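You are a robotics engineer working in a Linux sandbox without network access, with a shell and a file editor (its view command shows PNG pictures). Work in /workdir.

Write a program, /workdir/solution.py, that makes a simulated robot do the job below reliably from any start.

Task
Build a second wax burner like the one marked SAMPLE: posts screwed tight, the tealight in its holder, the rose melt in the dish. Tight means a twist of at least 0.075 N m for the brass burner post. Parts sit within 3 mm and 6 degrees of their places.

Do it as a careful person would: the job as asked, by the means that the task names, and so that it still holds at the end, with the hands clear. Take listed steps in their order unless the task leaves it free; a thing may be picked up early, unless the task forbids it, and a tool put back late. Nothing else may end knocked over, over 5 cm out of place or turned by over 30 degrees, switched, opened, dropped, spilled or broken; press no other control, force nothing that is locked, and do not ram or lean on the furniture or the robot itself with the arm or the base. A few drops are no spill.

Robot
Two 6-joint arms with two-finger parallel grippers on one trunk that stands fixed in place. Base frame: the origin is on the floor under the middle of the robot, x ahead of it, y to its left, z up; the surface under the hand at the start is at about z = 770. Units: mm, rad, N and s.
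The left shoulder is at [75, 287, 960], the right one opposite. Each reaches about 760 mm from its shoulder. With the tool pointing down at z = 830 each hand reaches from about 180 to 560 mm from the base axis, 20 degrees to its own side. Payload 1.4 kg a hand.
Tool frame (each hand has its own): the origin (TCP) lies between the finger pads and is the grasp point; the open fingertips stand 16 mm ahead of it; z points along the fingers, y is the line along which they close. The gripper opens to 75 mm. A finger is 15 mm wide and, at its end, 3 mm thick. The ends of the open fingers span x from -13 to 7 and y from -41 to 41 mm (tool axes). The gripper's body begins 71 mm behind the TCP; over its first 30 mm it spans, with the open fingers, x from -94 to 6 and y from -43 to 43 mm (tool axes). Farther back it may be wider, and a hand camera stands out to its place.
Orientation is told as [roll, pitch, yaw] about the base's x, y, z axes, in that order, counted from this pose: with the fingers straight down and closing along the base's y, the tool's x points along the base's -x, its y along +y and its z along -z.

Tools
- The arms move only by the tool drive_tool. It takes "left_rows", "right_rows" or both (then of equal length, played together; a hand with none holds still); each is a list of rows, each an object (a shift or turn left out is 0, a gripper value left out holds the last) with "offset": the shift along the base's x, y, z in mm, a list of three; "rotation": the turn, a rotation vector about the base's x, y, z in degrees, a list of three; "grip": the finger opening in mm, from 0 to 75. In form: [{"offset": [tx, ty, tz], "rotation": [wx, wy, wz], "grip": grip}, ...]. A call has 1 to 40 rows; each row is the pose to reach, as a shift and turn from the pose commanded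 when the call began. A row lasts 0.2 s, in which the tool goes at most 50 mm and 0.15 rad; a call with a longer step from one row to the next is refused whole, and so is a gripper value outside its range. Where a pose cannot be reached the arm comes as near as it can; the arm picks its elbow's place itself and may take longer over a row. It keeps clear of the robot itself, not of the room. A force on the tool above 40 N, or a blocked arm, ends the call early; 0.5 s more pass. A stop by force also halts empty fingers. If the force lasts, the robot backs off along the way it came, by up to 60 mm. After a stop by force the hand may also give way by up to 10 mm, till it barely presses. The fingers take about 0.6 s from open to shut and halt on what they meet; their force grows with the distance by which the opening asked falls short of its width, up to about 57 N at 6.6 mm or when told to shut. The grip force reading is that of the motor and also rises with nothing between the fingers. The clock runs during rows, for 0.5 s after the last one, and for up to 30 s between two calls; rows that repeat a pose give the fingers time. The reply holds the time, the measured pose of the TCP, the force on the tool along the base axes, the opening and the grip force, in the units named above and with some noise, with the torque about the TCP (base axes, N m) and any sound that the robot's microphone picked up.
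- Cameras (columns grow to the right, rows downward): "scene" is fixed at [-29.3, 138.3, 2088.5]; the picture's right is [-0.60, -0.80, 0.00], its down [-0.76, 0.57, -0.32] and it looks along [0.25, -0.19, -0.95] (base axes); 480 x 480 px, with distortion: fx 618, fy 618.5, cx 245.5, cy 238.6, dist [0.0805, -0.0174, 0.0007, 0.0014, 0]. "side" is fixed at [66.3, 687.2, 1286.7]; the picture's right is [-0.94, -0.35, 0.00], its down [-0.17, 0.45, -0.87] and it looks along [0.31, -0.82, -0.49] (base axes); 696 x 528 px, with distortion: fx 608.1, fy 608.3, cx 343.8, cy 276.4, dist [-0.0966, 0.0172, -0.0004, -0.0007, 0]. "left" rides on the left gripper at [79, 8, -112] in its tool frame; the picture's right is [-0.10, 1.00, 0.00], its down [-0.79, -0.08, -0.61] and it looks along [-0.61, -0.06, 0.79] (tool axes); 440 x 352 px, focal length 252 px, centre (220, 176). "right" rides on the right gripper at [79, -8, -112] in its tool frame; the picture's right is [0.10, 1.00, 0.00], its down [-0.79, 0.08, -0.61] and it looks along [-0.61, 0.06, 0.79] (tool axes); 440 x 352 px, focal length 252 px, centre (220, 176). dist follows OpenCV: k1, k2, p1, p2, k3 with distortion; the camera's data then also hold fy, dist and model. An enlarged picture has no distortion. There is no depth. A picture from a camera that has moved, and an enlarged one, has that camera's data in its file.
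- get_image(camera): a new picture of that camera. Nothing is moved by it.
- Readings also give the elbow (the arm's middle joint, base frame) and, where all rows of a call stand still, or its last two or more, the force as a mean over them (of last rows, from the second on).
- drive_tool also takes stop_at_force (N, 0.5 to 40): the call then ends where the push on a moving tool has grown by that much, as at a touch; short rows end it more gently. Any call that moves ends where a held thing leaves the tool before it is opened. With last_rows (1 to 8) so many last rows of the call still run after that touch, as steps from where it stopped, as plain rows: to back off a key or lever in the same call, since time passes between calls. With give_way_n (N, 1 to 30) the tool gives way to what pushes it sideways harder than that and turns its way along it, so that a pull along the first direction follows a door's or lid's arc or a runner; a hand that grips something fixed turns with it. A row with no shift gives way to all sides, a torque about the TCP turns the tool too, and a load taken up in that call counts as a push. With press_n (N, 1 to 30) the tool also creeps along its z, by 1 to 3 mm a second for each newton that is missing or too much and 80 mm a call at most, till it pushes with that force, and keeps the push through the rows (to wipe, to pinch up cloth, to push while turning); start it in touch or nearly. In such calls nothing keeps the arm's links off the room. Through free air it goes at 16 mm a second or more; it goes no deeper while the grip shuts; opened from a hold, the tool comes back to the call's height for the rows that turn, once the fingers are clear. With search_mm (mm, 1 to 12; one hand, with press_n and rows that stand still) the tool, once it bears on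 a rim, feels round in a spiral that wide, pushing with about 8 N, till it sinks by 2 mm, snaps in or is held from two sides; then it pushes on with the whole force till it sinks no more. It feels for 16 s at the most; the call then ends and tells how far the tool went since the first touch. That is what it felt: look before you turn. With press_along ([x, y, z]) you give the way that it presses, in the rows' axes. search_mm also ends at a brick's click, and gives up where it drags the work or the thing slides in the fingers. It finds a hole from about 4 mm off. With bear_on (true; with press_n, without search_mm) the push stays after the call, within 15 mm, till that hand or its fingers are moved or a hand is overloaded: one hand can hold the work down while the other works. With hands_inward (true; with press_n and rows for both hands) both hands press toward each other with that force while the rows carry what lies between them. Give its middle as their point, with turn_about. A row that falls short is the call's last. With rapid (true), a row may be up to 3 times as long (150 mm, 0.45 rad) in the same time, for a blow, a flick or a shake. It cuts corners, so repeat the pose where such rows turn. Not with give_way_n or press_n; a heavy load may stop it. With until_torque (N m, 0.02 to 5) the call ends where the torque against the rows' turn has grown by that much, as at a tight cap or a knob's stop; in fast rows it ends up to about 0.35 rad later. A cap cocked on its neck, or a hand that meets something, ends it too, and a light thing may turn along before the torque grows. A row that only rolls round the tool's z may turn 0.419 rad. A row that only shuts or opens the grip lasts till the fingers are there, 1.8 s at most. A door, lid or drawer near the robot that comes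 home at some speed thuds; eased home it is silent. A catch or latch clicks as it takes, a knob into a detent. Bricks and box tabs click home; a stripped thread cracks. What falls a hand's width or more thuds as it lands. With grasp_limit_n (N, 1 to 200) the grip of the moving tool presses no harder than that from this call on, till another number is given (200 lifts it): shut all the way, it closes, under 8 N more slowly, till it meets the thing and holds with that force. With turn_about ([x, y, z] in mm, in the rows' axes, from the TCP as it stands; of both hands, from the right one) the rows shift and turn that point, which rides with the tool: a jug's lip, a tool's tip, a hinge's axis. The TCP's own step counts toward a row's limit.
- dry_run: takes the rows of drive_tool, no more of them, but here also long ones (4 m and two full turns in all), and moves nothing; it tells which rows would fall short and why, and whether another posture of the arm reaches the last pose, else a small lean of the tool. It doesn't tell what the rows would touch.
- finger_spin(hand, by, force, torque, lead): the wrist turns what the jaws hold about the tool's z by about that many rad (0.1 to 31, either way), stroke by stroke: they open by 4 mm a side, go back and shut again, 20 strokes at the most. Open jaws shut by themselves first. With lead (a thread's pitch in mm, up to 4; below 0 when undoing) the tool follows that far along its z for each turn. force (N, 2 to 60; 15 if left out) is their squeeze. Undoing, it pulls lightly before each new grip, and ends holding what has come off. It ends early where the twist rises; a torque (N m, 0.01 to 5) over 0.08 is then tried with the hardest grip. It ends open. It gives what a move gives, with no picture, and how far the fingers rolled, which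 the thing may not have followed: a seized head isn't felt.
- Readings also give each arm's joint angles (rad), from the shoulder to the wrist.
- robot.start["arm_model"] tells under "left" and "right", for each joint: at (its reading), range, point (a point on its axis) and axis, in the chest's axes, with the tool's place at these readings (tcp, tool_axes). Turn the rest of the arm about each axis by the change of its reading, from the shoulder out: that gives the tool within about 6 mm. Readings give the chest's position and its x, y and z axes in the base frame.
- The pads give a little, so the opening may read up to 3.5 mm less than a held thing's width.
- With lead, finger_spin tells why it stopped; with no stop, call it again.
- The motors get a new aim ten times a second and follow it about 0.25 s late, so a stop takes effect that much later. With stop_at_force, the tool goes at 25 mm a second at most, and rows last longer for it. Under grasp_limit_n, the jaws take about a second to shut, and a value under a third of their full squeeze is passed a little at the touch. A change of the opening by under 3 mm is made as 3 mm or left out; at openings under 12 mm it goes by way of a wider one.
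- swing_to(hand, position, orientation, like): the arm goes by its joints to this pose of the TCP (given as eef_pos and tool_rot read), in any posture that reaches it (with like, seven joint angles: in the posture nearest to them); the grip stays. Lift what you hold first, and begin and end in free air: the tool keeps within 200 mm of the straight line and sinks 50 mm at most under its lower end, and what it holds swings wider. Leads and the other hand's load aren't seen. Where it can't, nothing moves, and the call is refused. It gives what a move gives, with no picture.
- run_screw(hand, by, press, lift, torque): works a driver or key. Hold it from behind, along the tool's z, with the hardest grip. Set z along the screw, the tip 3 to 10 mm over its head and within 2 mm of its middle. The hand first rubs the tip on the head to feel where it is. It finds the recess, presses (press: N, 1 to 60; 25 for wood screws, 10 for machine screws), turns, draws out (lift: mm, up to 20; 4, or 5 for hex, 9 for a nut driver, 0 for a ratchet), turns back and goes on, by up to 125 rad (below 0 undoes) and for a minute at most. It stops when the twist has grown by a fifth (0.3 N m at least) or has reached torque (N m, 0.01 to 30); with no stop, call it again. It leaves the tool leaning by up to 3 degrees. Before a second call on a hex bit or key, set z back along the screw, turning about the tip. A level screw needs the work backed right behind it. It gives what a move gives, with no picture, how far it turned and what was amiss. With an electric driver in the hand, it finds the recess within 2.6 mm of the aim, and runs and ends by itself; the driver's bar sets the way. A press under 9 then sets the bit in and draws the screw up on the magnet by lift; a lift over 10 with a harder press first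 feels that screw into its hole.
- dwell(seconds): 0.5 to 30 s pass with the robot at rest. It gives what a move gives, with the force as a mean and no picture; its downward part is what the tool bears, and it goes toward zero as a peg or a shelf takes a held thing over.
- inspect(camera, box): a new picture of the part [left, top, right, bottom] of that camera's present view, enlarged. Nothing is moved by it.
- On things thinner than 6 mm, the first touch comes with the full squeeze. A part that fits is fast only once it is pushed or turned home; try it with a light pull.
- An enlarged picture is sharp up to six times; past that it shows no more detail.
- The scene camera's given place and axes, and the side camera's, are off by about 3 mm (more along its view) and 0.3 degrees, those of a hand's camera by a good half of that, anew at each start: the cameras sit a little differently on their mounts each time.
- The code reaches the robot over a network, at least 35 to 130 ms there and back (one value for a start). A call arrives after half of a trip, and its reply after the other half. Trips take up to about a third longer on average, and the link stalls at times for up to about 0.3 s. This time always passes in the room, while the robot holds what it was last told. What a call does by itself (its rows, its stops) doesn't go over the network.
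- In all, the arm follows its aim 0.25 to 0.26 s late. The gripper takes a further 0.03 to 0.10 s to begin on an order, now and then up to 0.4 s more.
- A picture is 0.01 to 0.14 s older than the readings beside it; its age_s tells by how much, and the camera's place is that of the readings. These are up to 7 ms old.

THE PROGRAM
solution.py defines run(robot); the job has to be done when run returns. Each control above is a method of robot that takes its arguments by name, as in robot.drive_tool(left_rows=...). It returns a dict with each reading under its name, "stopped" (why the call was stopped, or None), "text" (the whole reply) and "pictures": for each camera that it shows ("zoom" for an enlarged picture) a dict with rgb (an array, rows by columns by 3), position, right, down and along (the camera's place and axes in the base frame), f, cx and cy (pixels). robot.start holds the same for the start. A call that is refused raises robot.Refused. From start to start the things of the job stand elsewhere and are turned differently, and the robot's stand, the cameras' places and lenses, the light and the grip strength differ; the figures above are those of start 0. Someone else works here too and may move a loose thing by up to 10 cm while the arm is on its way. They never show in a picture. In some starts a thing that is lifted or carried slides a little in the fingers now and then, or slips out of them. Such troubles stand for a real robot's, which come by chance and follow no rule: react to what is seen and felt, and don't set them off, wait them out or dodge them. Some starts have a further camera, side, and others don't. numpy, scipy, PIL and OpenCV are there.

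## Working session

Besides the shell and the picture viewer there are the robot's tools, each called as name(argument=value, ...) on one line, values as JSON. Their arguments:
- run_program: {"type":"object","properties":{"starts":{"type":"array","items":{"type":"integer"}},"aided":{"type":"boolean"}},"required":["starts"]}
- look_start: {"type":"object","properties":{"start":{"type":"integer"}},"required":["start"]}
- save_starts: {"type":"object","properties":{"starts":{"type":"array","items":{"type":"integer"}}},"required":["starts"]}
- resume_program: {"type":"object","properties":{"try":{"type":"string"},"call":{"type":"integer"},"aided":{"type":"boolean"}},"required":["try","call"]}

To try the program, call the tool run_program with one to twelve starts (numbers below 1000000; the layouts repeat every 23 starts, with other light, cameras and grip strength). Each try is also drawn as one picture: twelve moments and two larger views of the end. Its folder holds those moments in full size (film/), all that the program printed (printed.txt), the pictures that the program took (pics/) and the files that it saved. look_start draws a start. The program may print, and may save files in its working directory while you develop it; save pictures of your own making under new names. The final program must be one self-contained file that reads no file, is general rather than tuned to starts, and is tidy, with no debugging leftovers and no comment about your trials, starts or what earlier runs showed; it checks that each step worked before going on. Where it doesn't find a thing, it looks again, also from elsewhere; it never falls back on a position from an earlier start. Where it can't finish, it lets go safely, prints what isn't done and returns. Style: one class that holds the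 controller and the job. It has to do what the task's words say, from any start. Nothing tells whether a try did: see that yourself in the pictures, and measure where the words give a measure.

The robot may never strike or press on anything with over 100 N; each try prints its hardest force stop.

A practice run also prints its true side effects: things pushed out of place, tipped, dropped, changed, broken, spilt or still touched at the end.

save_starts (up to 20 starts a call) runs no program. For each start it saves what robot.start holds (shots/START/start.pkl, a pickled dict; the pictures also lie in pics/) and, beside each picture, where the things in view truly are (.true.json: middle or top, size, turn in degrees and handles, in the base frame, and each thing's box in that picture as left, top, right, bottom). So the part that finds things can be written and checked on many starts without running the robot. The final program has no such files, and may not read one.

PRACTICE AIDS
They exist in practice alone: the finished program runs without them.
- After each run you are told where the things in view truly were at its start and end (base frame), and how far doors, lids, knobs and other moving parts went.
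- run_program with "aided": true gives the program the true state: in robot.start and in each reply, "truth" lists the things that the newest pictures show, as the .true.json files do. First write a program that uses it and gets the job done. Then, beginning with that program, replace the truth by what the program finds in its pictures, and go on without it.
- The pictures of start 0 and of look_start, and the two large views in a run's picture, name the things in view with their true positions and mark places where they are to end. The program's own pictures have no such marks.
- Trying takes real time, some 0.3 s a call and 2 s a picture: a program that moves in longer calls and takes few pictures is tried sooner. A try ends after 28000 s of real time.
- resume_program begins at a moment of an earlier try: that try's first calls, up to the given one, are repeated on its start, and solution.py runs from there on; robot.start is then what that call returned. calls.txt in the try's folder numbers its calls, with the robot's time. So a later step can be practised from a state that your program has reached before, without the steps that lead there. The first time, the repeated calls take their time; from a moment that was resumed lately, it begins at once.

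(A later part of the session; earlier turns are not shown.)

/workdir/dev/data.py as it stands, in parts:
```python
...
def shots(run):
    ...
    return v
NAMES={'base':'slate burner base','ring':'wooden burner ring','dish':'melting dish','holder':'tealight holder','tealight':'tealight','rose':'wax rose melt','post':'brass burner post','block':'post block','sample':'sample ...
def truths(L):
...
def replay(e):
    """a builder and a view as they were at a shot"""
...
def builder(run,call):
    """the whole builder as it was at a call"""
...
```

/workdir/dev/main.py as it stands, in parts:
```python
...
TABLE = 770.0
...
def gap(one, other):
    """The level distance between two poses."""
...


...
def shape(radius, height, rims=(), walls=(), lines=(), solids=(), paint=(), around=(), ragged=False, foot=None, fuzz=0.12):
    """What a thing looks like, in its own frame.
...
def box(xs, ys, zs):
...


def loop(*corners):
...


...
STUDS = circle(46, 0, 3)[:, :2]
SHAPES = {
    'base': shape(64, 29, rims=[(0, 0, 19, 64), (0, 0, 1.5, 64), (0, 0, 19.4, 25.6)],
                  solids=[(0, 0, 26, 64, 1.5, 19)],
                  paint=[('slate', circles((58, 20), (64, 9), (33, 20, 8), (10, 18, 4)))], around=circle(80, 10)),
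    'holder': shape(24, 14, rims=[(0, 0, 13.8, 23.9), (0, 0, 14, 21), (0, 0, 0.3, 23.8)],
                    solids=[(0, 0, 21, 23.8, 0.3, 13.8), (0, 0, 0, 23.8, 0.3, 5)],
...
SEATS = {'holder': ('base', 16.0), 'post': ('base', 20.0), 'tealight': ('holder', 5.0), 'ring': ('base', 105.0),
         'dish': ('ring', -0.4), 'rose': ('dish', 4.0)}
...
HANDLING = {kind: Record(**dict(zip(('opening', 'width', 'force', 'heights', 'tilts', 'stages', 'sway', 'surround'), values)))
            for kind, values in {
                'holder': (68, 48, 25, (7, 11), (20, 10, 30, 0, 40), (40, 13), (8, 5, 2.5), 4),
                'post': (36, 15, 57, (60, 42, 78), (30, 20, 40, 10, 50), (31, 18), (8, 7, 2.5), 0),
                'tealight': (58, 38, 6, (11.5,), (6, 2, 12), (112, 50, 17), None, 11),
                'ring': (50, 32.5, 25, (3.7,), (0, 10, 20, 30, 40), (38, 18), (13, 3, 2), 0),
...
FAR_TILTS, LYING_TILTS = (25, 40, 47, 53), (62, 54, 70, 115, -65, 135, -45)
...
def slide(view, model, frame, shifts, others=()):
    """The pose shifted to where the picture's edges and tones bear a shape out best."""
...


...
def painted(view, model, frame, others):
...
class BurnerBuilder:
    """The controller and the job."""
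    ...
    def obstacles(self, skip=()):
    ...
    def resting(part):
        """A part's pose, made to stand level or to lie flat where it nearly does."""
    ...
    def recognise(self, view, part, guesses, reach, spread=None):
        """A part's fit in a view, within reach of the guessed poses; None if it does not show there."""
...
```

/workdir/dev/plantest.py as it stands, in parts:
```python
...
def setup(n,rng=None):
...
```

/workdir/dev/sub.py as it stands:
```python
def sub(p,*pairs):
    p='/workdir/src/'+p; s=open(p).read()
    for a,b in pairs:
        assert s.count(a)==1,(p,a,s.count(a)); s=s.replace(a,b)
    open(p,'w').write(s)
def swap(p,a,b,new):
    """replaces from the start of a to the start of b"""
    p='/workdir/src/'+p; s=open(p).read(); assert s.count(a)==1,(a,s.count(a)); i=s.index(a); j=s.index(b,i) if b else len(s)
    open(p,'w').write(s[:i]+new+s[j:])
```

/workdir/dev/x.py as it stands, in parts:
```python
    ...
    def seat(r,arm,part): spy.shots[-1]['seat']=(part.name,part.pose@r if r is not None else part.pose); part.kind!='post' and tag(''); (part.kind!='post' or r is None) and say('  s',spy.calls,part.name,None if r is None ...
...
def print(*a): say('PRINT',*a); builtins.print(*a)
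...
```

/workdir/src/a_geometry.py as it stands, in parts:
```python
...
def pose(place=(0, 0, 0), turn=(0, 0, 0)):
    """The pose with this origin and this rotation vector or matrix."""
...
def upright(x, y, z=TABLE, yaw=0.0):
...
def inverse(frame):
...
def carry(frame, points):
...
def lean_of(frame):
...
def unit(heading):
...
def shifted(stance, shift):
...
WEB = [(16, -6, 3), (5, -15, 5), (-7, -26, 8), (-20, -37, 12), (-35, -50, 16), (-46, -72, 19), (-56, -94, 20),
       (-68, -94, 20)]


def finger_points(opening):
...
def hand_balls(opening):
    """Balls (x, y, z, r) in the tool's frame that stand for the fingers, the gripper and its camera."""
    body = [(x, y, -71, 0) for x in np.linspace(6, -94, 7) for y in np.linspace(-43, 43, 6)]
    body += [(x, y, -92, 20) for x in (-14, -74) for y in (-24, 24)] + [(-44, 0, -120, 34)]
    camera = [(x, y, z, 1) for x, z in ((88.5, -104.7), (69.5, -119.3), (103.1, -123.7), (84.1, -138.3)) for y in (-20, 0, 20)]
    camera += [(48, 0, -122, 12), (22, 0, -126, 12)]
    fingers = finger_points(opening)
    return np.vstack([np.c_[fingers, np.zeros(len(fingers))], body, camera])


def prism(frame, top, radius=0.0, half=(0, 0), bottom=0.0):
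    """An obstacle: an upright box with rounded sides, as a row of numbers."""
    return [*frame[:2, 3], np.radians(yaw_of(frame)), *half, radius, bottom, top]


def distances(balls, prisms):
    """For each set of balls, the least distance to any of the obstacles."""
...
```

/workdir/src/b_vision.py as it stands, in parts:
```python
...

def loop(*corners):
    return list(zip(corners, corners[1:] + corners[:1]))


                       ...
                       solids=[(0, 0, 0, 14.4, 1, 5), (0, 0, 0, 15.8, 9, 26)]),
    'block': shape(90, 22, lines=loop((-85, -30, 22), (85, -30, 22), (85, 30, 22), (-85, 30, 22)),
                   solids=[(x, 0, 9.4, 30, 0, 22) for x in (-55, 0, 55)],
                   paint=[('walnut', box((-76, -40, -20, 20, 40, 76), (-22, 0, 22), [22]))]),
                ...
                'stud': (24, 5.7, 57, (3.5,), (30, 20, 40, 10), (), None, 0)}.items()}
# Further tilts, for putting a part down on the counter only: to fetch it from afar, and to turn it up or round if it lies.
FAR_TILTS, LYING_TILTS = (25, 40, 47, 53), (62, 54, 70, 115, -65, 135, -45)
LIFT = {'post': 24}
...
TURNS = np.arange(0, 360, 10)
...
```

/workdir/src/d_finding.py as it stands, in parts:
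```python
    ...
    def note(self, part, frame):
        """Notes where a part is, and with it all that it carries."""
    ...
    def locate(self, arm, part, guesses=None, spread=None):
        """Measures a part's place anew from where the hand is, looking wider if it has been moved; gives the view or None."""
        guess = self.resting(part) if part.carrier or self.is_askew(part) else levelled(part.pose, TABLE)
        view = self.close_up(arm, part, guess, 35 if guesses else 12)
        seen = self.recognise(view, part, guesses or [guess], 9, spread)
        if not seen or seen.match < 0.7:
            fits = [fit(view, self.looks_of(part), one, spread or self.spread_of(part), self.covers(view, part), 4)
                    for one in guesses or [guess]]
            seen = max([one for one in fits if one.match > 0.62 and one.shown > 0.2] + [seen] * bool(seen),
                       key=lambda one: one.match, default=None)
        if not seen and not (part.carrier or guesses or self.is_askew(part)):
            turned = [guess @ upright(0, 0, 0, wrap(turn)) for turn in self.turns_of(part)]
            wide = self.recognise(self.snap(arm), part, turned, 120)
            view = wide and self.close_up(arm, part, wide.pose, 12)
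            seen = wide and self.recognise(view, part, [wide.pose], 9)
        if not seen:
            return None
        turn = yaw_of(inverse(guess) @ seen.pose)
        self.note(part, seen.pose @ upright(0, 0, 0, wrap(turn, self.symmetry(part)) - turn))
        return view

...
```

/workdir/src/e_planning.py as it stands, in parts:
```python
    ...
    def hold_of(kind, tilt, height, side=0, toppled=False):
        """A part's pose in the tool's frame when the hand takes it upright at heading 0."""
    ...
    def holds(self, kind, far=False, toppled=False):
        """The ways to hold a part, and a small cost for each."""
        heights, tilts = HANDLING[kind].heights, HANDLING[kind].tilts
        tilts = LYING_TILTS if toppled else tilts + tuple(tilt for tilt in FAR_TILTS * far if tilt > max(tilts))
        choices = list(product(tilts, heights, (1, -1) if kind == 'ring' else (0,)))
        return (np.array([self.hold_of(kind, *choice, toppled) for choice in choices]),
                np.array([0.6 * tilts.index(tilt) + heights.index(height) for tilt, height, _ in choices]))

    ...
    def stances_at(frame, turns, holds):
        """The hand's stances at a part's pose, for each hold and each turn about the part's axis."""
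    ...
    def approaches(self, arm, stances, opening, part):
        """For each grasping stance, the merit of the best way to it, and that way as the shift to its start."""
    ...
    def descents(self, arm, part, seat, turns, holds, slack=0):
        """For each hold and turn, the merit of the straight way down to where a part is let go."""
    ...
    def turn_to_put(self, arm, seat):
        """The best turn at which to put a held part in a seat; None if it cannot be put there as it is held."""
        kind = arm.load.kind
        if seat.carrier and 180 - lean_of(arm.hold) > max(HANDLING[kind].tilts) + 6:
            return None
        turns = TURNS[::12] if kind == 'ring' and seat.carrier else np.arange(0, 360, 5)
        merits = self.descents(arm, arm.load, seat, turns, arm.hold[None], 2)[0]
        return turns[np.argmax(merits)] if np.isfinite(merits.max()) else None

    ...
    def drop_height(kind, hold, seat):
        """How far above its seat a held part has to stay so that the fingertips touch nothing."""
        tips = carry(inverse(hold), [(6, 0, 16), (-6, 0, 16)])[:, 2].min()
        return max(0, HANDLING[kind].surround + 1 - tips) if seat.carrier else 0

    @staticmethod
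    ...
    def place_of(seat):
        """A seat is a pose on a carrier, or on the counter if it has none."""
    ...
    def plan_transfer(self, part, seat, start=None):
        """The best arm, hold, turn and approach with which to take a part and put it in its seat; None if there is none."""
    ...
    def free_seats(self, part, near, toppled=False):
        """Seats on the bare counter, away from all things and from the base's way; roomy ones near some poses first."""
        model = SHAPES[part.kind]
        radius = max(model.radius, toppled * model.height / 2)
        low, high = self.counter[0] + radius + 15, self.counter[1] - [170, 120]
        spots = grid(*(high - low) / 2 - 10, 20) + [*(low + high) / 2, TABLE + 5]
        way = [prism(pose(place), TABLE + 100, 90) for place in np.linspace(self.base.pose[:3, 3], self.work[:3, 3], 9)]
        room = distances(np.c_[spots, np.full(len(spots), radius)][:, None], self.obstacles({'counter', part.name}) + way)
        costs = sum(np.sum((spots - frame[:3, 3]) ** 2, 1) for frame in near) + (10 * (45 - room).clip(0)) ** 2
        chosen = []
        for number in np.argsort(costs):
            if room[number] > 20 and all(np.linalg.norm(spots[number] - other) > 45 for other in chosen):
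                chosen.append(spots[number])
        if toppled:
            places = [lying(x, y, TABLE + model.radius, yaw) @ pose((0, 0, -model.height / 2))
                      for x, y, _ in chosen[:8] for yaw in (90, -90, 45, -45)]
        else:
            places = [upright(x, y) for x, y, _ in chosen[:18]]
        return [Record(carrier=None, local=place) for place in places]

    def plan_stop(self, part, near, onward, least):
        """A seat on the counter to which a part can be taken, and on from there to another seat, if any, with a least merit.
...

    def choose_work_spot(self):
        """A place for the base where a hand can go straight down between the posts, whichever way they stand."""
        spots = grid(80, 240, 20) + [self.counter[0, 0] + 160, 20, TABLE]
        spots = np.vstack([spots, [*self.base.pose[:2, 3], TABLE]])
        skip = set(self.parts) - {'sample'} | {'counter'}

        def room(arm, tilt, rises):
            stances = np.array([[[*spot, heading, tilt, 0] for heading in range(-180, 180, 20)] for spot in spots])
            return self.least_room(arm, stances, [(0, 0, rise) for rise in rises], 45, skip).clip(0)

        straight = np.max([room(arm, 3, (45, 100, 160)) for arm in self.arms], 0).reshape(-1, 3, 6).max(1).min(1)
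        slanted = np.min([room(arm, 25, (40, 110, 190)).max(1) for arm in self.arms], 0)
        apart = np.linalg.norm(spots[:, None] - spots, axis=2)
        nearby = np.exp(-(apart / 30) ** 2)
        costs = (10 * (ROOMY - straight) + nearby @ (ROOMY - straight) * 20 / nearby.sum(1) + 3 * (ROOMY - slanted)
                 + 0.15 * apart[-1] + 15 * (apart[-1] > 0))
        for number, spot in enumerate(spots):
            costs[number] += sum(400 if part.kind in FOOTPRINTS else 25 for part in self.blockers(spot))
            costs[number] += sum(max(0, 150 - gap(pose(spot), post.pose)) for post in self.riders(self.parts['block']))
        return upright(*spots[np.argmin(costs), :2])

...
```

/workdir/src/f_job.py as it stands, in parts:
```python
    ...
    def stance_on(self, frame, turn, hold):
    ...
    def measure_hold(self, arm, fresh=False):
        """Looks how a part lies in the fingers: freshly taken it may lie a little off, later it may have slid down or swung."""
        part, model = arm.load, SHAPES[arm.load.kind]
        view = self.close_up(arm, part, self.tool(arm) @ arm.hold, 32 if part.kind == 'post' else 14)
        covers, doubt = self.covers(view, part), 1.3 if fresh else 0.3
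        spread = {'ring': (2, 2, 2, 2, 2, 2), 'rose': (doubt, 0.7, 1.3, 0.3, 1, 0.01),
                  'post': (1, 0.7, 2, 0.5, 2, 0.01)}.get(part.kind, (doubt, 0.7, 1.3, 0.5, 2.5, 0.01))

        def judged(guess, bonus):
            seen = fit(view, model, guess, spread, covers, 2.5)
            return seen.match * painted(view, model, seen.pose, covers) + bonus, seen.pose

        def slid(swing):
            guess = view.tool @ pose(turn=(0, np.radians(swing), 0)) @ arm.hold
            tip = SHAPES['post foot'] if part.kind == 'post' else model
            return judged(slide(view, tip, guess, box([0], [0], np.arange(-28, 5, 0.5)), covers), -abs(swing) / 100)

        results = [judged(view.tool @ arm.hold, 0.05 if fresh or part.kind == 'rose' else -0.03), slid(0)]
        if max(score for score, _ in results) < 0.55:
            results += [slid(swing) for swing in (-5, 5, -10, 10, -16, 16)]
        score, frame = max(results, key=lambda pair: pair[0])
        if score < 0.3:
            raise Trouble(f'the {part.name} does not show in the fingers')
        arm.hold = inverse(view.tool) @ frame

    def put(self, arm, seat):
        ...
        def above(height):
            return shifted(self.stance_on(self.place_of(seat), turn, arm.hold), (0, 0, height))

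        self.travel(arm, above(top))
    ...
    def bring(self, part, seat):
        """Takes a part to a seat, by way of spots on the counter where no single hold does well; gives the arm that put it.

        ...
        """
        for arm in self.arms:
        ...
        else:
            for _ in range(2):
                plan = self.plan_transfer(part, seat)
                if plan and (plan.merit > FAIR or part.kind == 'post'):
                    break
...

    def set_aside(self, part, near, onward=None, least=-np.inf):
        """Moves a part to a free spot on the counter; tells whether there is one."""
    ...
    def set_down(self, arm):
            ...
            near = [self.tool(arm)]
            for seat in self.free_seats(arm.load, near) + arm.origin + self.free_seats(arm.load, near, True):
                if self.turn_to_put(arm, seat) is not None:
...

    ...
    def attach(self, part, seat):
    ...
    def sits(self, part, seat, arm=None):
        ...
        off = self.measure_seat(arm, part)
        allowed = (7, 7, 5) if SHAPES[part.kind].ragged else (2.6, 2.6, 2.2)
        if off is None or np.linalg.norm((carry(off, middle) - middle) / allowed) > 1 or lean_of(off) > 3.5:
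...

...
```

View /workdir/dev/t.png

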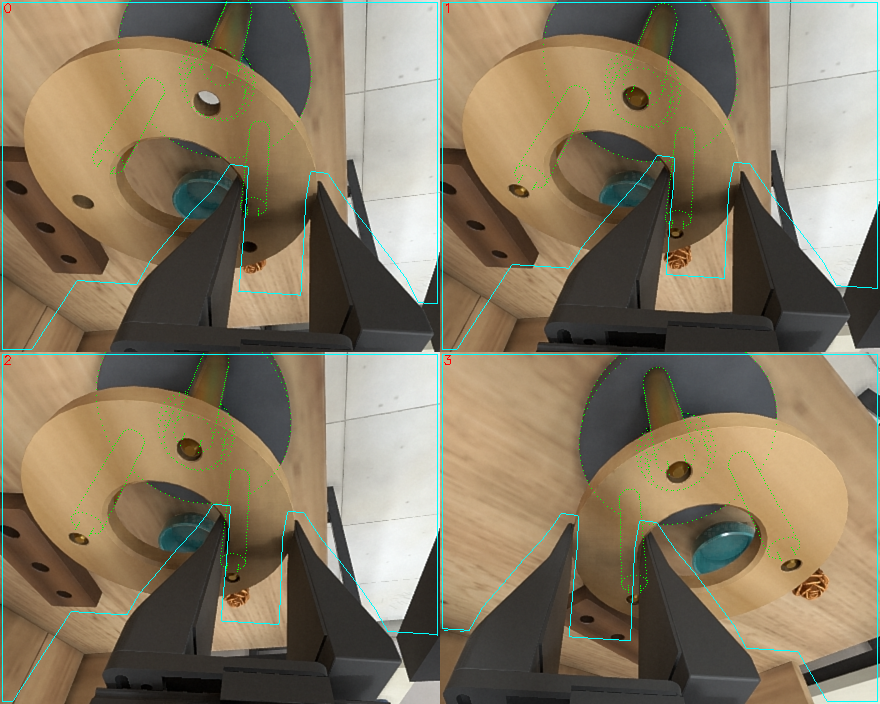

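```bash
cd /workdir/dev; cp -r ../src /tmp/src_050; cat > /tmp/e.py <<'E'
from sub import *
sub('d_finding.py',("if one.match > 0.62 and one.shown > 0.2]","if one.match > max(0.62, 1 - 2 * one.shown)]"))
sub('f_job.py',
("allowed = (7, 7, 5) if SHAPES[part.kind].ragged else (2.6, 2.6, 2.2)","allowed = {'rose': (7, 7, 5), 'tealight': (3.5, 3.5, 4)}.get(part.kind, (2.6, 2.6, 2.2))"),
("return seen.match * painted(view, model, seen.pose, covers) + bonus, seen.pose","return seen.match * (0.45 + 0.55 * painted(view, model, seen.pose, covers)) + bonus, seen.pose"),
("""            return judged(slide(view, tip, guess, box([0], [0], np.arange(-28, 5, 0.5)), covers), -abs(swing) / 100)
""","""            play = np.clip(model.height - carry(inverse(arm.hold), FINGERTIPS)[:, 2].min() - 1, 0, 28)
            return judged(slide(view, tip, guess, box([0], [0], np.arange(-play, 5, 0.5)), covers), -abs(swing) / 100)
"""),
("if max(score for score, _ in results) < 0.55:","if max(score for score, _ in results) < 0.58:"),
("""            return shifted(self.stance_on(self.place_of(seat), turn, arm.hold), (0, 0, height))
""","""            return shifted(self.stance_on(self.place_of(seat), turn, righted(arm.hold)), (0, 0, height))
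"""),
("""            for seat in self.free_seats(arm.load, near) + arm.origin + self.free_seats(arm.load, near, True):""",
"""            for seat in self.free_seats(arm.load, near) + (arm.origin or self.free_seats(arm.load, near, True)):"""),
)
sub('e_planning.py',
("""        tips = carry(inverse(hold), [(6, 0, 16), (-6, 0, 16)])[:, 2].min()
        return max(0, HANDLING[kind].surround + 1 - tips) if seat.carrier else 0
""","""        surround = HANDLING[kind].surround if seat.carrier else 0
        return max(0, surround + 1 - carry(inverse(hold), FINGERTIPS)[:, 2].min())
"""),
("merits = self.descents(arm, arm.load, seat, turns, arm.hold[None], 2)[0]","merits = self.descents(arm, arm.load, seat, turns, righted(arm.hold)[None], 2)[0]"),
)
sub('a_geometry.py',
("""       (-68, -94, 20)]
""","""       (-68, -94, 20)]
FINGERTIPS = [(6, 0, 16), (-6, 0, 16)]
"""),
("""def prism(frame,""",'''def righted(hold):
    """The hold that keeps the hand off the counter if a part has drooped in the fingers; it swings back as it is set down."""
    for swing in np.radians(np.arange(0, 17, 2)):
        result = pose((0, 0, 15), (0, -swing, 0)) @ pose((0, 0, -15)) @ hold
        if carry(inverse(result), CAMERA)[:, 2].min() > 5:
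            return result
    return hold


def prism(frame,'''),
("""    camera = [(x, y, z, 1) for x, z in ((88.5, -104.7), (69.5, -119.3), (103.1, -123.7), (84.1, -138.3)) for y in (-20, 0, 20)]
    camera += [(48, 0, -122, 12), (22, 0, -126, 12)]
""","""    camera = [(*corner, 1) for corner in CAMERA] + [(48, 0, -122, 12), (22, 0, -126, 12)]
"""),
("""FINGERTIPS = [(6, 0, 16), (-6, 0, 16)]
""","""FINGERTIPS = [(6, 0, 16), (-6, 0, 16)]
CAMERA = [(x, y, z) for x, z in ((88.5, -104.7), (69.5, -119.3), (103.1, -123.7), (84.1, -138.3)) for y in (-20, 0, 20)]
"""),
)
E
PYTHONPATH=. python3 /tmp/e.py; ./mk; cat > /tmp/h.py <<'E'
from data import *
j=builder('050_start1113',678)
for t in (40,53,59,64,70,115):
    h=j.hold_of('tealight',t,11.5); r=righted(h); print(t,'%.0f'%(180-lean_of(r)),h[:3,3],r[:3,3],carry(inverse(r),CAMERA)[:,2].min())
E
PYTHONPATH=.:$PYTHONPATH python3 /tmp/h.py
cat > near.py <<'E'
from plantest import *
def trial(n,seed,kind):
    rng=np.random.default_rng(seed); j=setup(n,rng); j.work=j.choose_work_spot()
    j.note(j.base,upright(*(j.work[:2,3]+rng.normal(size=2)*18),770,rng.uniform(0,120)))
    def at(name,c,local): p=j.parts[name]; j.attach(p,Record(carrier=j.parts[c],local=local))
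    at('holder','base',upright(0,0,16)); at('tealight','holder',upright(0,0,5)); at('ring','base',upright(0,0,105))
    for i,s in enumerate(STUDS,1): at(f'post {i}','base',upright(*s,20))
    if kind=='rose': at('dish','ring',upright(0,0,-.4))
    p=j.parts[kind]; R=SHAPES[kind].radius
    if kind=='dish': j.note(j.parts['rose'],upright(j.counter[0,0]+60,-330))
    while True:
        d=rng.uniform(64+R+3,190); a=rng.uniform(0,360); q=j.base.pose[:3,3]+d*unit(a)
        if q[0]>j.counter[0,0]+R and distances(np.r_[q+[0,0,5],R][None,None],j.obstacles({'counter',kind}))[0]>3: break
    j.note(p,upright(*q[:2])); seat=Record(carrier=j.parts['dish' if kind=='rose' else 'ring'],local=upright(0,0,SEATS[kind][1]))
    pl=j.plan_transfer(p,seat); s=None
    if not pl: s=j.plan_stop(p,[p.pose,j.place_of(seat)],seat,-np.inf); pl=s and j.plan_transfer(p,s)
    return f'{kind} {n} d{d:.0f} a{a:.0f} x{q[0]-j.counter[0,0]:.0f}', 'NONE' if not pl else ('~' if s else '')+'%s %.0f'%(j.stance_on(p.pose,pl.turn,pl.hold)[3:].round(),pl.merit)
if __name__=='__main__':
    for seed in range(int(sys.argv[2]),int(sys.argv[3])):
        r=trial(seed%23,seed,sys.argv[1])
        if r[1][0]!='[': print(seed,*r,flush=True)
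E
(PYTHONPATH=.:$PYTHONPATH timeout 500 python3 near.py rose 0 60 > /tmp/n1 2>&1 & PYTHONPATH=.:$PYTHONPATH timeout 500 python3 near.py dish 0 60 > /tmp/n2 2>&1; wait); cat /tmp/n1 /tmp/n2
```

```text
2056 solution.py
40 40 [11.39  0.   23.81] [11.39  0.   23.81] 48.87996682282912
53 53 [13.18  0.   21.92] [13.18  0.   21.92] 15.826964665502405
59 55 [13.86  0.   20.92] [13.41  0.   21.88] 10.02914515850349
64 56 [14.34  0.   20.04] [13.5   0.   21.99] 7.181458166164468
70 56 [14.81  0.   18.93] [13.42  0.   22.4 ] 7.345052464111433
115 115 [14.42  0.   10.14] [14.42  0.   10.14] -136.93225459876703
13 rose 13 d147 a348 x259 ~[40. 53.  0.] 20
14 rose 14 d87 a55 x145 ~[-120.   47.    0.] 26
30 rose 7 d97 a325 x185 ~[100.  53.  -0.] 23
34 rose 11 d86 a236 x41 ~[60. 40.  0.] 20
37 rose 14 d85 a119 x56 ~[-60.  47.   0.] 29
43 rose 20 d88 a43 x136 ~[-110.   47.    0.] 19
59 rose 13 d109 a22 x191 ~[-60.  47.   0.] 16
4 dish 4 d157 a338 x253 ~[20. 47. -0.] 21
13 dish 13 d109 a80 x133 ~[-70.  40.   0.] 29
59 dish 13 d120 a22 x201 NONE
```

```bash
cd /workdir/dev; cat > /tmp/h.py <<'E'
from near import *
import main
for far in ((25,40,47,53),(25,40,47,53,-12,-24,-36)):
    def holds(self, kind, far_=False, toppled=False):
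        heights, tilts = HANDLING[kind].heights, HANDLING[kind].tilts
        tilts = LYING_TILTS if toppled else tilts + tuple(tilt for tilt in far * far_ if not min(tilts) <= tilt <= max(tilts))
        choices = list(product(tilts, heights, (1, -1) if kind == 'ring' else (0,)))
        return (np.array([self.hold_of(kind, *choice, toppled) for choice in choices]),
                np.array([0.6 * tilts.index(tilt) + heights.index(height) for tilt, height, _ in choices]))
    BurnerBuilder.holds=holds
    t0=time.time(); print(trial(13,59,'dish'),time.time()-t0)
    j=builder('050_start1112',854); p=j.parts['rose']; seat=Record(carrier=j.parts['dish'],local=upright(0,0,4))
    t0=time.time(); s=j.plan_stop(p,[p.pose,j.place_of(seat)],seat,-np.inf); pl=s and j.plan_transfer(p,s)
    print(pl and (s.local[:2,3],j.stance_on(p.pose,pl.turn,pl.hold),pl.merit,pl.way),time.time()-t0,p.pose[:2,3],j.base.pose[:2,3],j.counter)
E
PYTHONPATH=.:$PYTHONPATH python3 /tmp/h.py
```

```text
('dish 13 d120 a22 x201', 'NONE') 7.341609239578247
None 24.63890242576599 [442.16 163.09] [357.32 133.27] [[ 254.59 -518.99]
 [ 714.59  411.01]]
('dish 13 d120 a22 x201', 'NONE') 7.626642942428589
(array([475.59, 222.01]), array([442.84, 164.28, 801.06,  60.  , -12.02,  -0.01]), np.float64(11.133685543575776), array([ 0.,  0., 48.])) 14.484809875488281 [442.16 163.09] [357.32 133.27] [[ 254.59 -518.99]
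 [ 714.59  411.01]]
```

```bash
cd /workdir/dev; cat > /tmp/e.py <<'E'
from sub import *
sub('e_planning.py',
("for tilt in FAR_TILTS * far if tilt > max(tilts))","for tilt in FAR_TILTS * far if not 0 <= tilt <= max(tilts))"),
("""        costs = sum(np.sum((spots - frame""","""        room = np.minimum(room, spots[:, 0] - low[0] + 11)
        costs = sum(np.sum((spots - frame"""),
("""    def choose_work_spot(self):""",'''    def is_hemmed_in(self, part):
        """Whether a loose part will be hard to take once the burner stands at its full height."""
        if part.kind not in SEATS or part.carrier or gap(part.pose, self.base.pose) > 200:
            return False
        holds, costs = self.holds(part.kind, True)
        picks = self.stances_at(self.resting(part), TURNS, holds)
        self.furniture['burner'] = prism(self.base.pose, TABLE + 129, 62)
        merits = [self.approaches(arm, picks, HANDLING[part.kind].opening, part)[0] - costs[:, None] for arm in self.arms]
        del self.furniture['burner']
        return np.max(merits) < 3

    def choose_work_spot(self):'''),
)
sub('b_vision.py',("(25, 40, 47, 53), (62","(25, 40, 47, 53, -12, -24), (62"),
("# Further tilts, for putting a part down on the counter only: to fetch it from afar, and to turn it up or round if it lies.",
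"# Further tilts, only for putting a part on the counter: to fetch it from an awkward place, and to turn it up or round if it lies."))
sub('f_job.py',
("""        else:
            for _ in range(2):
                plan = self.plan_transfer(part, seat)""","""        else:
            for other in self.parts.values():
                if other is not part and self.is_hemmed_in(other):
                    self.set_aside(other, [upright(self.counter[0, 0] + 100, other.pose[1, 3])])
            for _ in range(2):
                plan = self.plan_transfer(part, seat)"""),
)
E
PYTHONPATH=. python3 /tmp/e.py; ./mk; cat > /tmp/h.py <<'E'
from near import *
j=builder('050_start1112',729); print([(n,j.is_hemmed_in(p)) for n,p in j.parts.items()])
p=j.parts['rose']; s=j.plan_stop(p,[upright(j.counter[0,0]+100,p.pose[1,3])],None,-np.inf); pl=j.plan_transfer(p,s); print(s.local[:2,3],j.stance_on(p.pose,pl.turn,pl.hold),pl.merit)
E
PYTHONPATH=.:$PYTHONPATH python3 /tmp/h.py; (PYTHONPATH=.:$PYTHONPATH python3 plantest.py $(for i in 0 2 4 6 8 10 12 14 16 18 20 22; do echo $i:1; done) > /tmp/n1 2>&1 & PYTHONPATH=.:$PYTHONPATH python3 plantest.py $(for i in 1 3 5 7 9 11 13 15 17 19 21; do echo $i:1; done) > /tmp/n2 2>&1; wait); cat /tmp/n1 /tmp/n2
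```

```text
2071 solution.py
[('sample', False), ('base', False), ('block', False), ('post 1', False), ('post 2', False), ('post 3', False), ('dish', False), ('holder', False), ('tealight', np.True_), ('rose', np.True_), ('ring', False)]
[335.59 282.01] [440.68 162.25 801.08  30.01  14.99  -0.02] 28.802662334737498
 0 drag[355 -80]:r/52 ho:r20/32 po:l50/27 (l140) po:l50/24 (l140) po:r50/26 (r140) te:r2/22 ri:r10/31 di:r20/31 ro:l25/31 15s
 2 ~te:l6/32 drag[335 -40]:l/50 ho:l20/32 po:r30/29 (r140) po:l30/30 (l140) po:l30/31 (l140) *te[341 218] te:l2/20 ri:r10/31 di:r20/31 *ro[560 166] ro:l35/28 21s
 4 ~te:r6/32 drag[355 -60]:l/45 ho:r20/32 po:l40/29 (l140) po:l40/24 (r140) po:l50/23 (r140) te:r2/21 ri:r10/30 *di[396 118] di:l20/31 ro:r15/32 17s
 6 drag[335  40]:l/45 ho:r20/32 po:l20/28 (r140) po:l30/31 (l130) po:l30/30 (l140) *te[ 375 -142] te:r2/21 ri:r10/31 di:r20/31 ro:l35/29 18s
 8 drag[355  80]:r/52 ho:r20/32 po:r40/25 (l140) po:l50/27 (l140) po:l50/23 (l140) ~te:r6/32 te:l2/22 ri:r10/30 *di[624 -56] di:r40/23 *ro[401 213] ro:l15/32 14s
10 drag[385 -60]:l/51 ho:l20/32 po:r50/24 (r140) po:l50/26 (l140) po:l50/20 (r140) te:r2/21 ri:r20/30 *di[393 127] di:l20/31 ro:l25/31 14s
12 ~ho:l20/31 drag[335  40]:r/45 *ho[438  70] ho:r20/32 po:l50/23 (r140) po:l50/26 (l140) po:l50/21 (l140) te:r2/20 ri:r10/31 *di[359 201] di:l20/32 ro:l15/32 19s
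14 ~di:l20/32 ~ho:r20/32 drag[ 355 -100]:r/41 ho:r20/32 po:r30/27 (r140) po:l40/29 (l140) po:r30/30 (r140) te:r2/20 *ri[ 406 -379] ri:r-0/31 di:l20/31 *ro[421 209] ro:l25/31 23s
16 *ho[517 -44] ho:r20/30 po:l40/28 (l140) po:r40/26 (l140) po:r50/26 (r140) te:r2/22 *ri[ 382 -204] ri:r-0/31 di:l20/31 ro:l15/32 15s
18 ~di:r30/31 drag[335 -60]:l/52 ho:r20/31 po:l30/31 (l130) po:r30/31 (l140) po:r30/30 (r140) *te[ 348 -175] te:r2/21 ri:r10/30 di:l20/29 ro:l25/29 23s
20 ~di:l20/32 drag[355  40]:r/48 ho:l20/32 po:r50/26 (r140) po:l30/30 (l140) po:l30/29 (l140) *te[ 288 -171] te:r2/22 ri:r10/30 di:l20/31 ro:l15/32 19s
22 ~te:r6/31 drag[335  40]:r/45 ho:r20/32 po:l30/28 (r140) po:l30/31 (l140) po:l30/30 (l140) te:r2/21 ri:r-0/31 di:l30/29 *ro[296 164] ro:r15/32 23s
 1 drag[385  80]:r/50 ho:r20/32 po:l50/25 (l140) po:l50/21 (r140) po:l50/26 (l140) ~te:r40/29 te:l2/19 *ri[481 -71] ri:r20/30 di:l30/26 *ro[410 412] ro:l15/32 12s
 3 drag[335  20]:l/51 ho:r40/29 po:r30/30 (l140) po:l30/29 (r140) po:l30/31 (l140) te:r2/21 *ri[ 385 -116] ri:r10/31 di:l20/31 ro:l15/31 17s
 5 drag[385 -60]:r/47 ho:r20/32 po:l30/31 (l140) po:r40/27 (r140) po:l30/30 (r140) ~te:r40/29 te:r2/21 ri:r-0/32 di:l30/27 ~ro:l53/26 ro:l35/30 20s
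 7 ~di:l20/32 drag[355  40]:r/50 *ho[ 354 -149] ho:l20/32 po:l30/30 (l140) po:r50/27 (r140) po:l30/30 (l140) te:r2/20 *ri[ 458 -115] ri:r20/30 di:l20/31 ro:l15/32 19s
 9 drag[355 -80]:l/42 ho:r20/32 po:l50/24 (r140) po:l50/27 (l140) po:l50/24 (l140) ~te:r47/29 te:r2/17 ri:r-0/31 di:l20/31 ro:r15/32 19s
11 ~te:r6/32 drag[355 -60]:r/44 ho:l40/28 po:l30/28 (r140) po:l30/30 (l140) po:l30/28 (l140) te:r2/21 ri:r10/30 di:l20/31 ro:l15/32 20s
13 ~ri:r-0/28 ~di:r20/32 ~te:r40/30 drag[ 485 -220]:r/45 ~ho:l53/28 ho:r30/31 po:r50/26 (r140) po:l50/24 (r140) po:l40/29 (r130) ~te:r53/27 te:r2/21 ri:r20/30 di:r20/31 ~ro:l35/30 ro:r35/30 18s
15 ~ho:r30/31 drag[355 -80]:l/50 ho:r30/31 po:l30/30 (r140) po:l30/31 (l140) po:r30/31 (r140) te:r2/22 ri:r-0/31 *di[318 117] di:r20/31 *ro[506  74] ro:r35/30 25s
17 ~ho:l30/30 drag[385 -60]:r/51 ho:l20/30 po:l20/30 (l140) po:r50/26 (r140) po:l30/30 (l140) *te[ 384 -183] te:r2/22 ri:r10/30 di:r20/31 ro:l35/29 22s
19 ~di:r20/32 ~ho:l20/32 drag[335  20]:l/45 ho:l20/32 po:l30/29 (r140) po:l30/31 (l140) po:l30/30 (l140) *te[ 493 -287] ~te:r40/29 te:r2/21 ri:l20/30 di:l20/31 *ro[444 460] ro:l35/23 29s
21 ~di:r20/32 drag[385 -60]:l/52 ho:r20/32 po:l30/30 (r140) po:l30/31 (l140) po:r30/30 (r140) te:r2/21 ri:r10/31 di:r20/31 ro:l15/32 20s
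```

```bash
cd /workdir; dev/lg runs/050_start1108 | sed 's/array//g' | grep -B8 -A14 '^243 !!!' | cut -c1-150; cd dev; PYTHONPATH=.:$PYTHONPATH python3 pk2.py 050_start1108:239,242,243
```

```text
 s 234 holder (([ 0.2, 0.7, -0.3]), 0.2) [-0.4 -0.6 0.6]
 sits holder True
234 390s mount_post 
234 390s pick post 1 seat:base
 . 238 l block Mz -0.05 0.49 0.61 0.62 [-3.4 0.2 0.4] 56.8
 ~ 241 z836 [-0.5 0.8 -1. ] [2.9, -2.1, -2]
 . 242 l block Mz 0.04 None None None
 . 243 l block Mz 0.04 None None None
243 !!! reach Trouble(the block is not where it was)
243 408s search 
 . 248 l block Mz 0.08 0.68 0.68 1.00 [-1.9 1.8 0. ] 56.9
 . 250 l block Mz -0.03 0.60 0.60 1.00 [-1.5 -0.8 0.1] 57.0
250 422s mount_post 
250 422s pick post 1 seat:base
 . 253 l block Mz -0.01 0.48 0.55 0.54 [-2.6 -0.2 0.7] 57.0
 ~ 254 z870 [-0.7 -0.2 0.7] [0, -0.1, 0.5]
 . 255 l block Mz 0.01 0.64 0.64 0.81 [-2.5 -0.1 0.5] 57.0
 ~ 256 z838 [ 0.3 -0.6 0.2] [1.4, -0.2, 0.7]
 plan left [479. 198. 838. -33. 40. 0.] [ 0. 0. 80.] 27 
 clasp 257 post 13.9
 h 261 post 1 [39.6 0.3 48.4] ax [-0.64 -0. -0.77] m0.79 lean 0.3 [-0.7 -0.4 -1.4] open 13.9
261 438s put left seat:base
 ~ 264 z888 [-0. -0.6 -0.7] [1.2, -0.7, -1.5]Traceback (most recent call last):
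  File "/workdir/dev/pk2.py", line 6, in <module>
    e=shot(L,c); j,v=replay(e); tag=e['tag']; s=e.get('seen'); things=[]
  File "/workdir/dev/data.py", line 46, in shot
    def shot(L,c): return [e for e in L if e['call']==c][0]
                          ~~~~~~~~~~~~~~~~~~~~~~~~~~~~~~^^^
IndexError: list index out of range
```

View /workdir/dev/t.png

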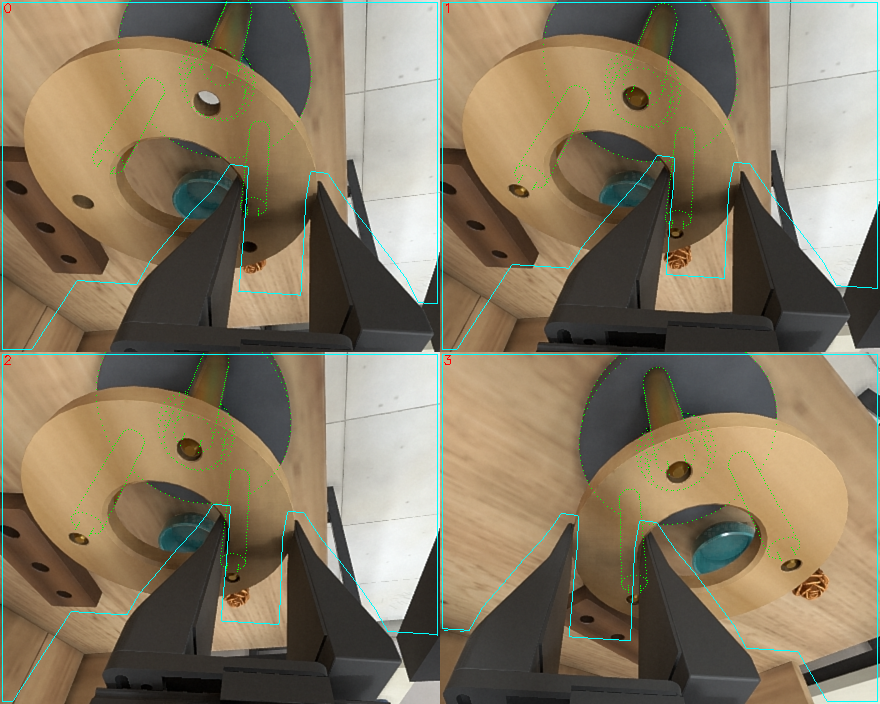

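```bash
cd /workdir/dev; PYTHONPATH=.:$PYTHONPATH python3 pk2.py 050_start1108:238,242,253; cd ..; for r in runs/050_*; do dev/lg $r | grep -E '^ \. [0-9]+ . block' | awk '{printf "%s ", $7}'; echo; done
```

```text
0.72 0.74 0.64 0.70 0.70 0.75 0.62 0.77 
0.84 0.75 0.81 0.62 0.78 0.77 0.86 0.81 
0.74 0.70 0.49 None None 0.68 0.60 0.48 0.64 0.69 0.70 0.72 0.68 
None None 0.44 0.63 0.47 0.64 0.66 0.68 0.65 0.67 
None None 0.76 0.76 0.76 0.80 0.80 0.80 0.62 0.80 
0.78 0.77 0.56 0.48 0.73 0.74 0.65 0.77 
0.80 0.76 0.53 0.61 0.75 0.78 0.61 0.75 
0.76 0.74 0.60 0.53 0.58 0.61 0.44 0.76 
0.82 0.79 0.68 0.83 0.82 0.82 0.82 0.82 
0.61 0.58 0.54 0.59 0.60 0.65 0.60 0.63 
0.79 0.71 0.81 0.65 0.71 0.72 0.87 0.72 
0.81 0.71 0.69 0.63 0.77 0.72 0.78 0.78 
```

View /workdir/dev/t.png

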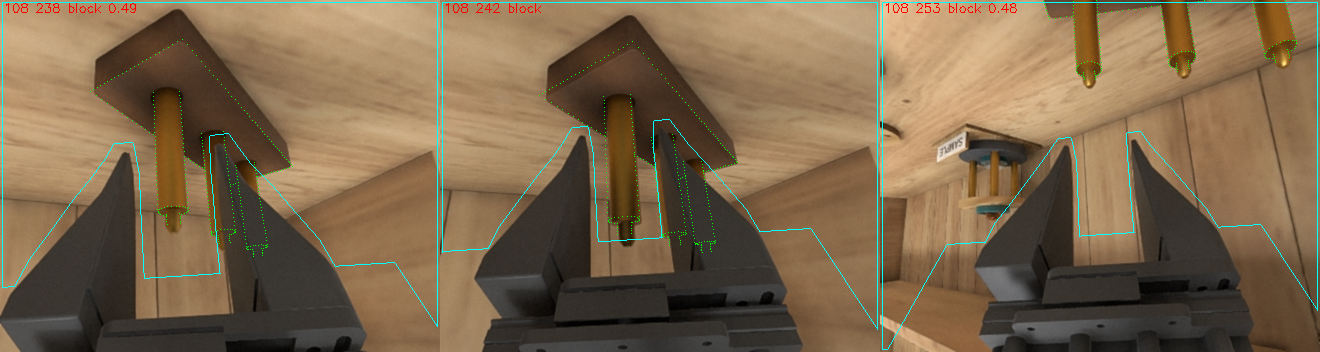

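```bash
cd /workdir/dev; cat > /tmp/h.py <<'E'
from data import *
old=SHAPES['block']
def mk(bottom,inset=0):
    L=loop((-85,-30,22),(85,-30,22),(85,30,22),(-85,30,22))
    if bottom: L+=loop((-85,-30,.5),(85,-30,.5),(85,30,.5),(-85,30,.5))
    return shape(90,22,lines=L,solids=[(x,0,9.4,30,0,22) for x in (-55,0,55)]+[(x,y,0,12,0,22) for x in(-73,-27,27,73) for y in(-18,18)],paint=old.paint)
R=[]
for run in sorted(glob.glob('/workdir/runs/050_*')):
    L=shots(os.path.basename(run))
    for e in L:
        if e['tag']=='block' and e['parts']['block'].pose is not None:
            j,v=replay(e); p=j.parts['block']; T=[t for t in e['truth'] or [] if t['name']=='post block']; row=[]
            for m in (old,mk(1)):
                SHAPES['block']=m; s=j.recognise(v,p,[e['guess']],9)
                row+=[s.score,gap(s.pose,upright(*T[0]['centre'][:2])) if T else 0,s.pose[2,3]-770] if s else [0,0,0]
            R.append(row)
R=np.array(R); print(len(R),R.mean(0),np.sort(R[:,0])[:14],np.sort(R[:,3])[:14],sep='\n')
E
PYTHONPATH=.:$PYTHONPATH python3 /tmp/h.py
```

```text
88
[ 0.68  2.08 -0.22  0.7   1.76 -0.34]
[0.   0.   0.44 0.47 0.48 0.48 0.49 0.53 0.53 0.54 0.56 0.58 0.58 0.59]
[0.   0.46 0.47 0.48 0.5  0.56 0.56 0.57 0.6  0.61 0.61 0.61 0.62 0.63]
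```

```bash
cd /workdir/dev; cat > /tmp/e.py <<'E'
from sub import *
sub('b_vision.py',
("""lines=loop((-85, -30, 22), (85, -30, 22), (85, 30, 22), (-85, 30, 22)),
                   solids=[(x, 0, 9.4, 30, 0, 22) for x in (-55, 0, 55)],""",
"""lines=rectangle(85, 30, 22) + rectangle(85, 30, 0.5),
                   solids=[(x, 0, 9.4, 30, 0, 22) for x in (-55, 0, 55)]
                   + [(x, y, 0, 12, 0, 22) for x in (-73, -27, 27, 73) for y in (-18, 18)],"""),
("""def loop(*corners):
    return""","""def rectangle(half_x, half_y, z):
    corners = [(-half_x, -half_y, z), (half_x, -half_y, z), (half_x, half_y, z), (-half_x, half_y, z)]
    return"""))
E
PYTHONPATH=. python3 /tmp/e.py; grep -n "loop(" ../src/*.py; ./mk job
```

```text
2175 solution.py
```

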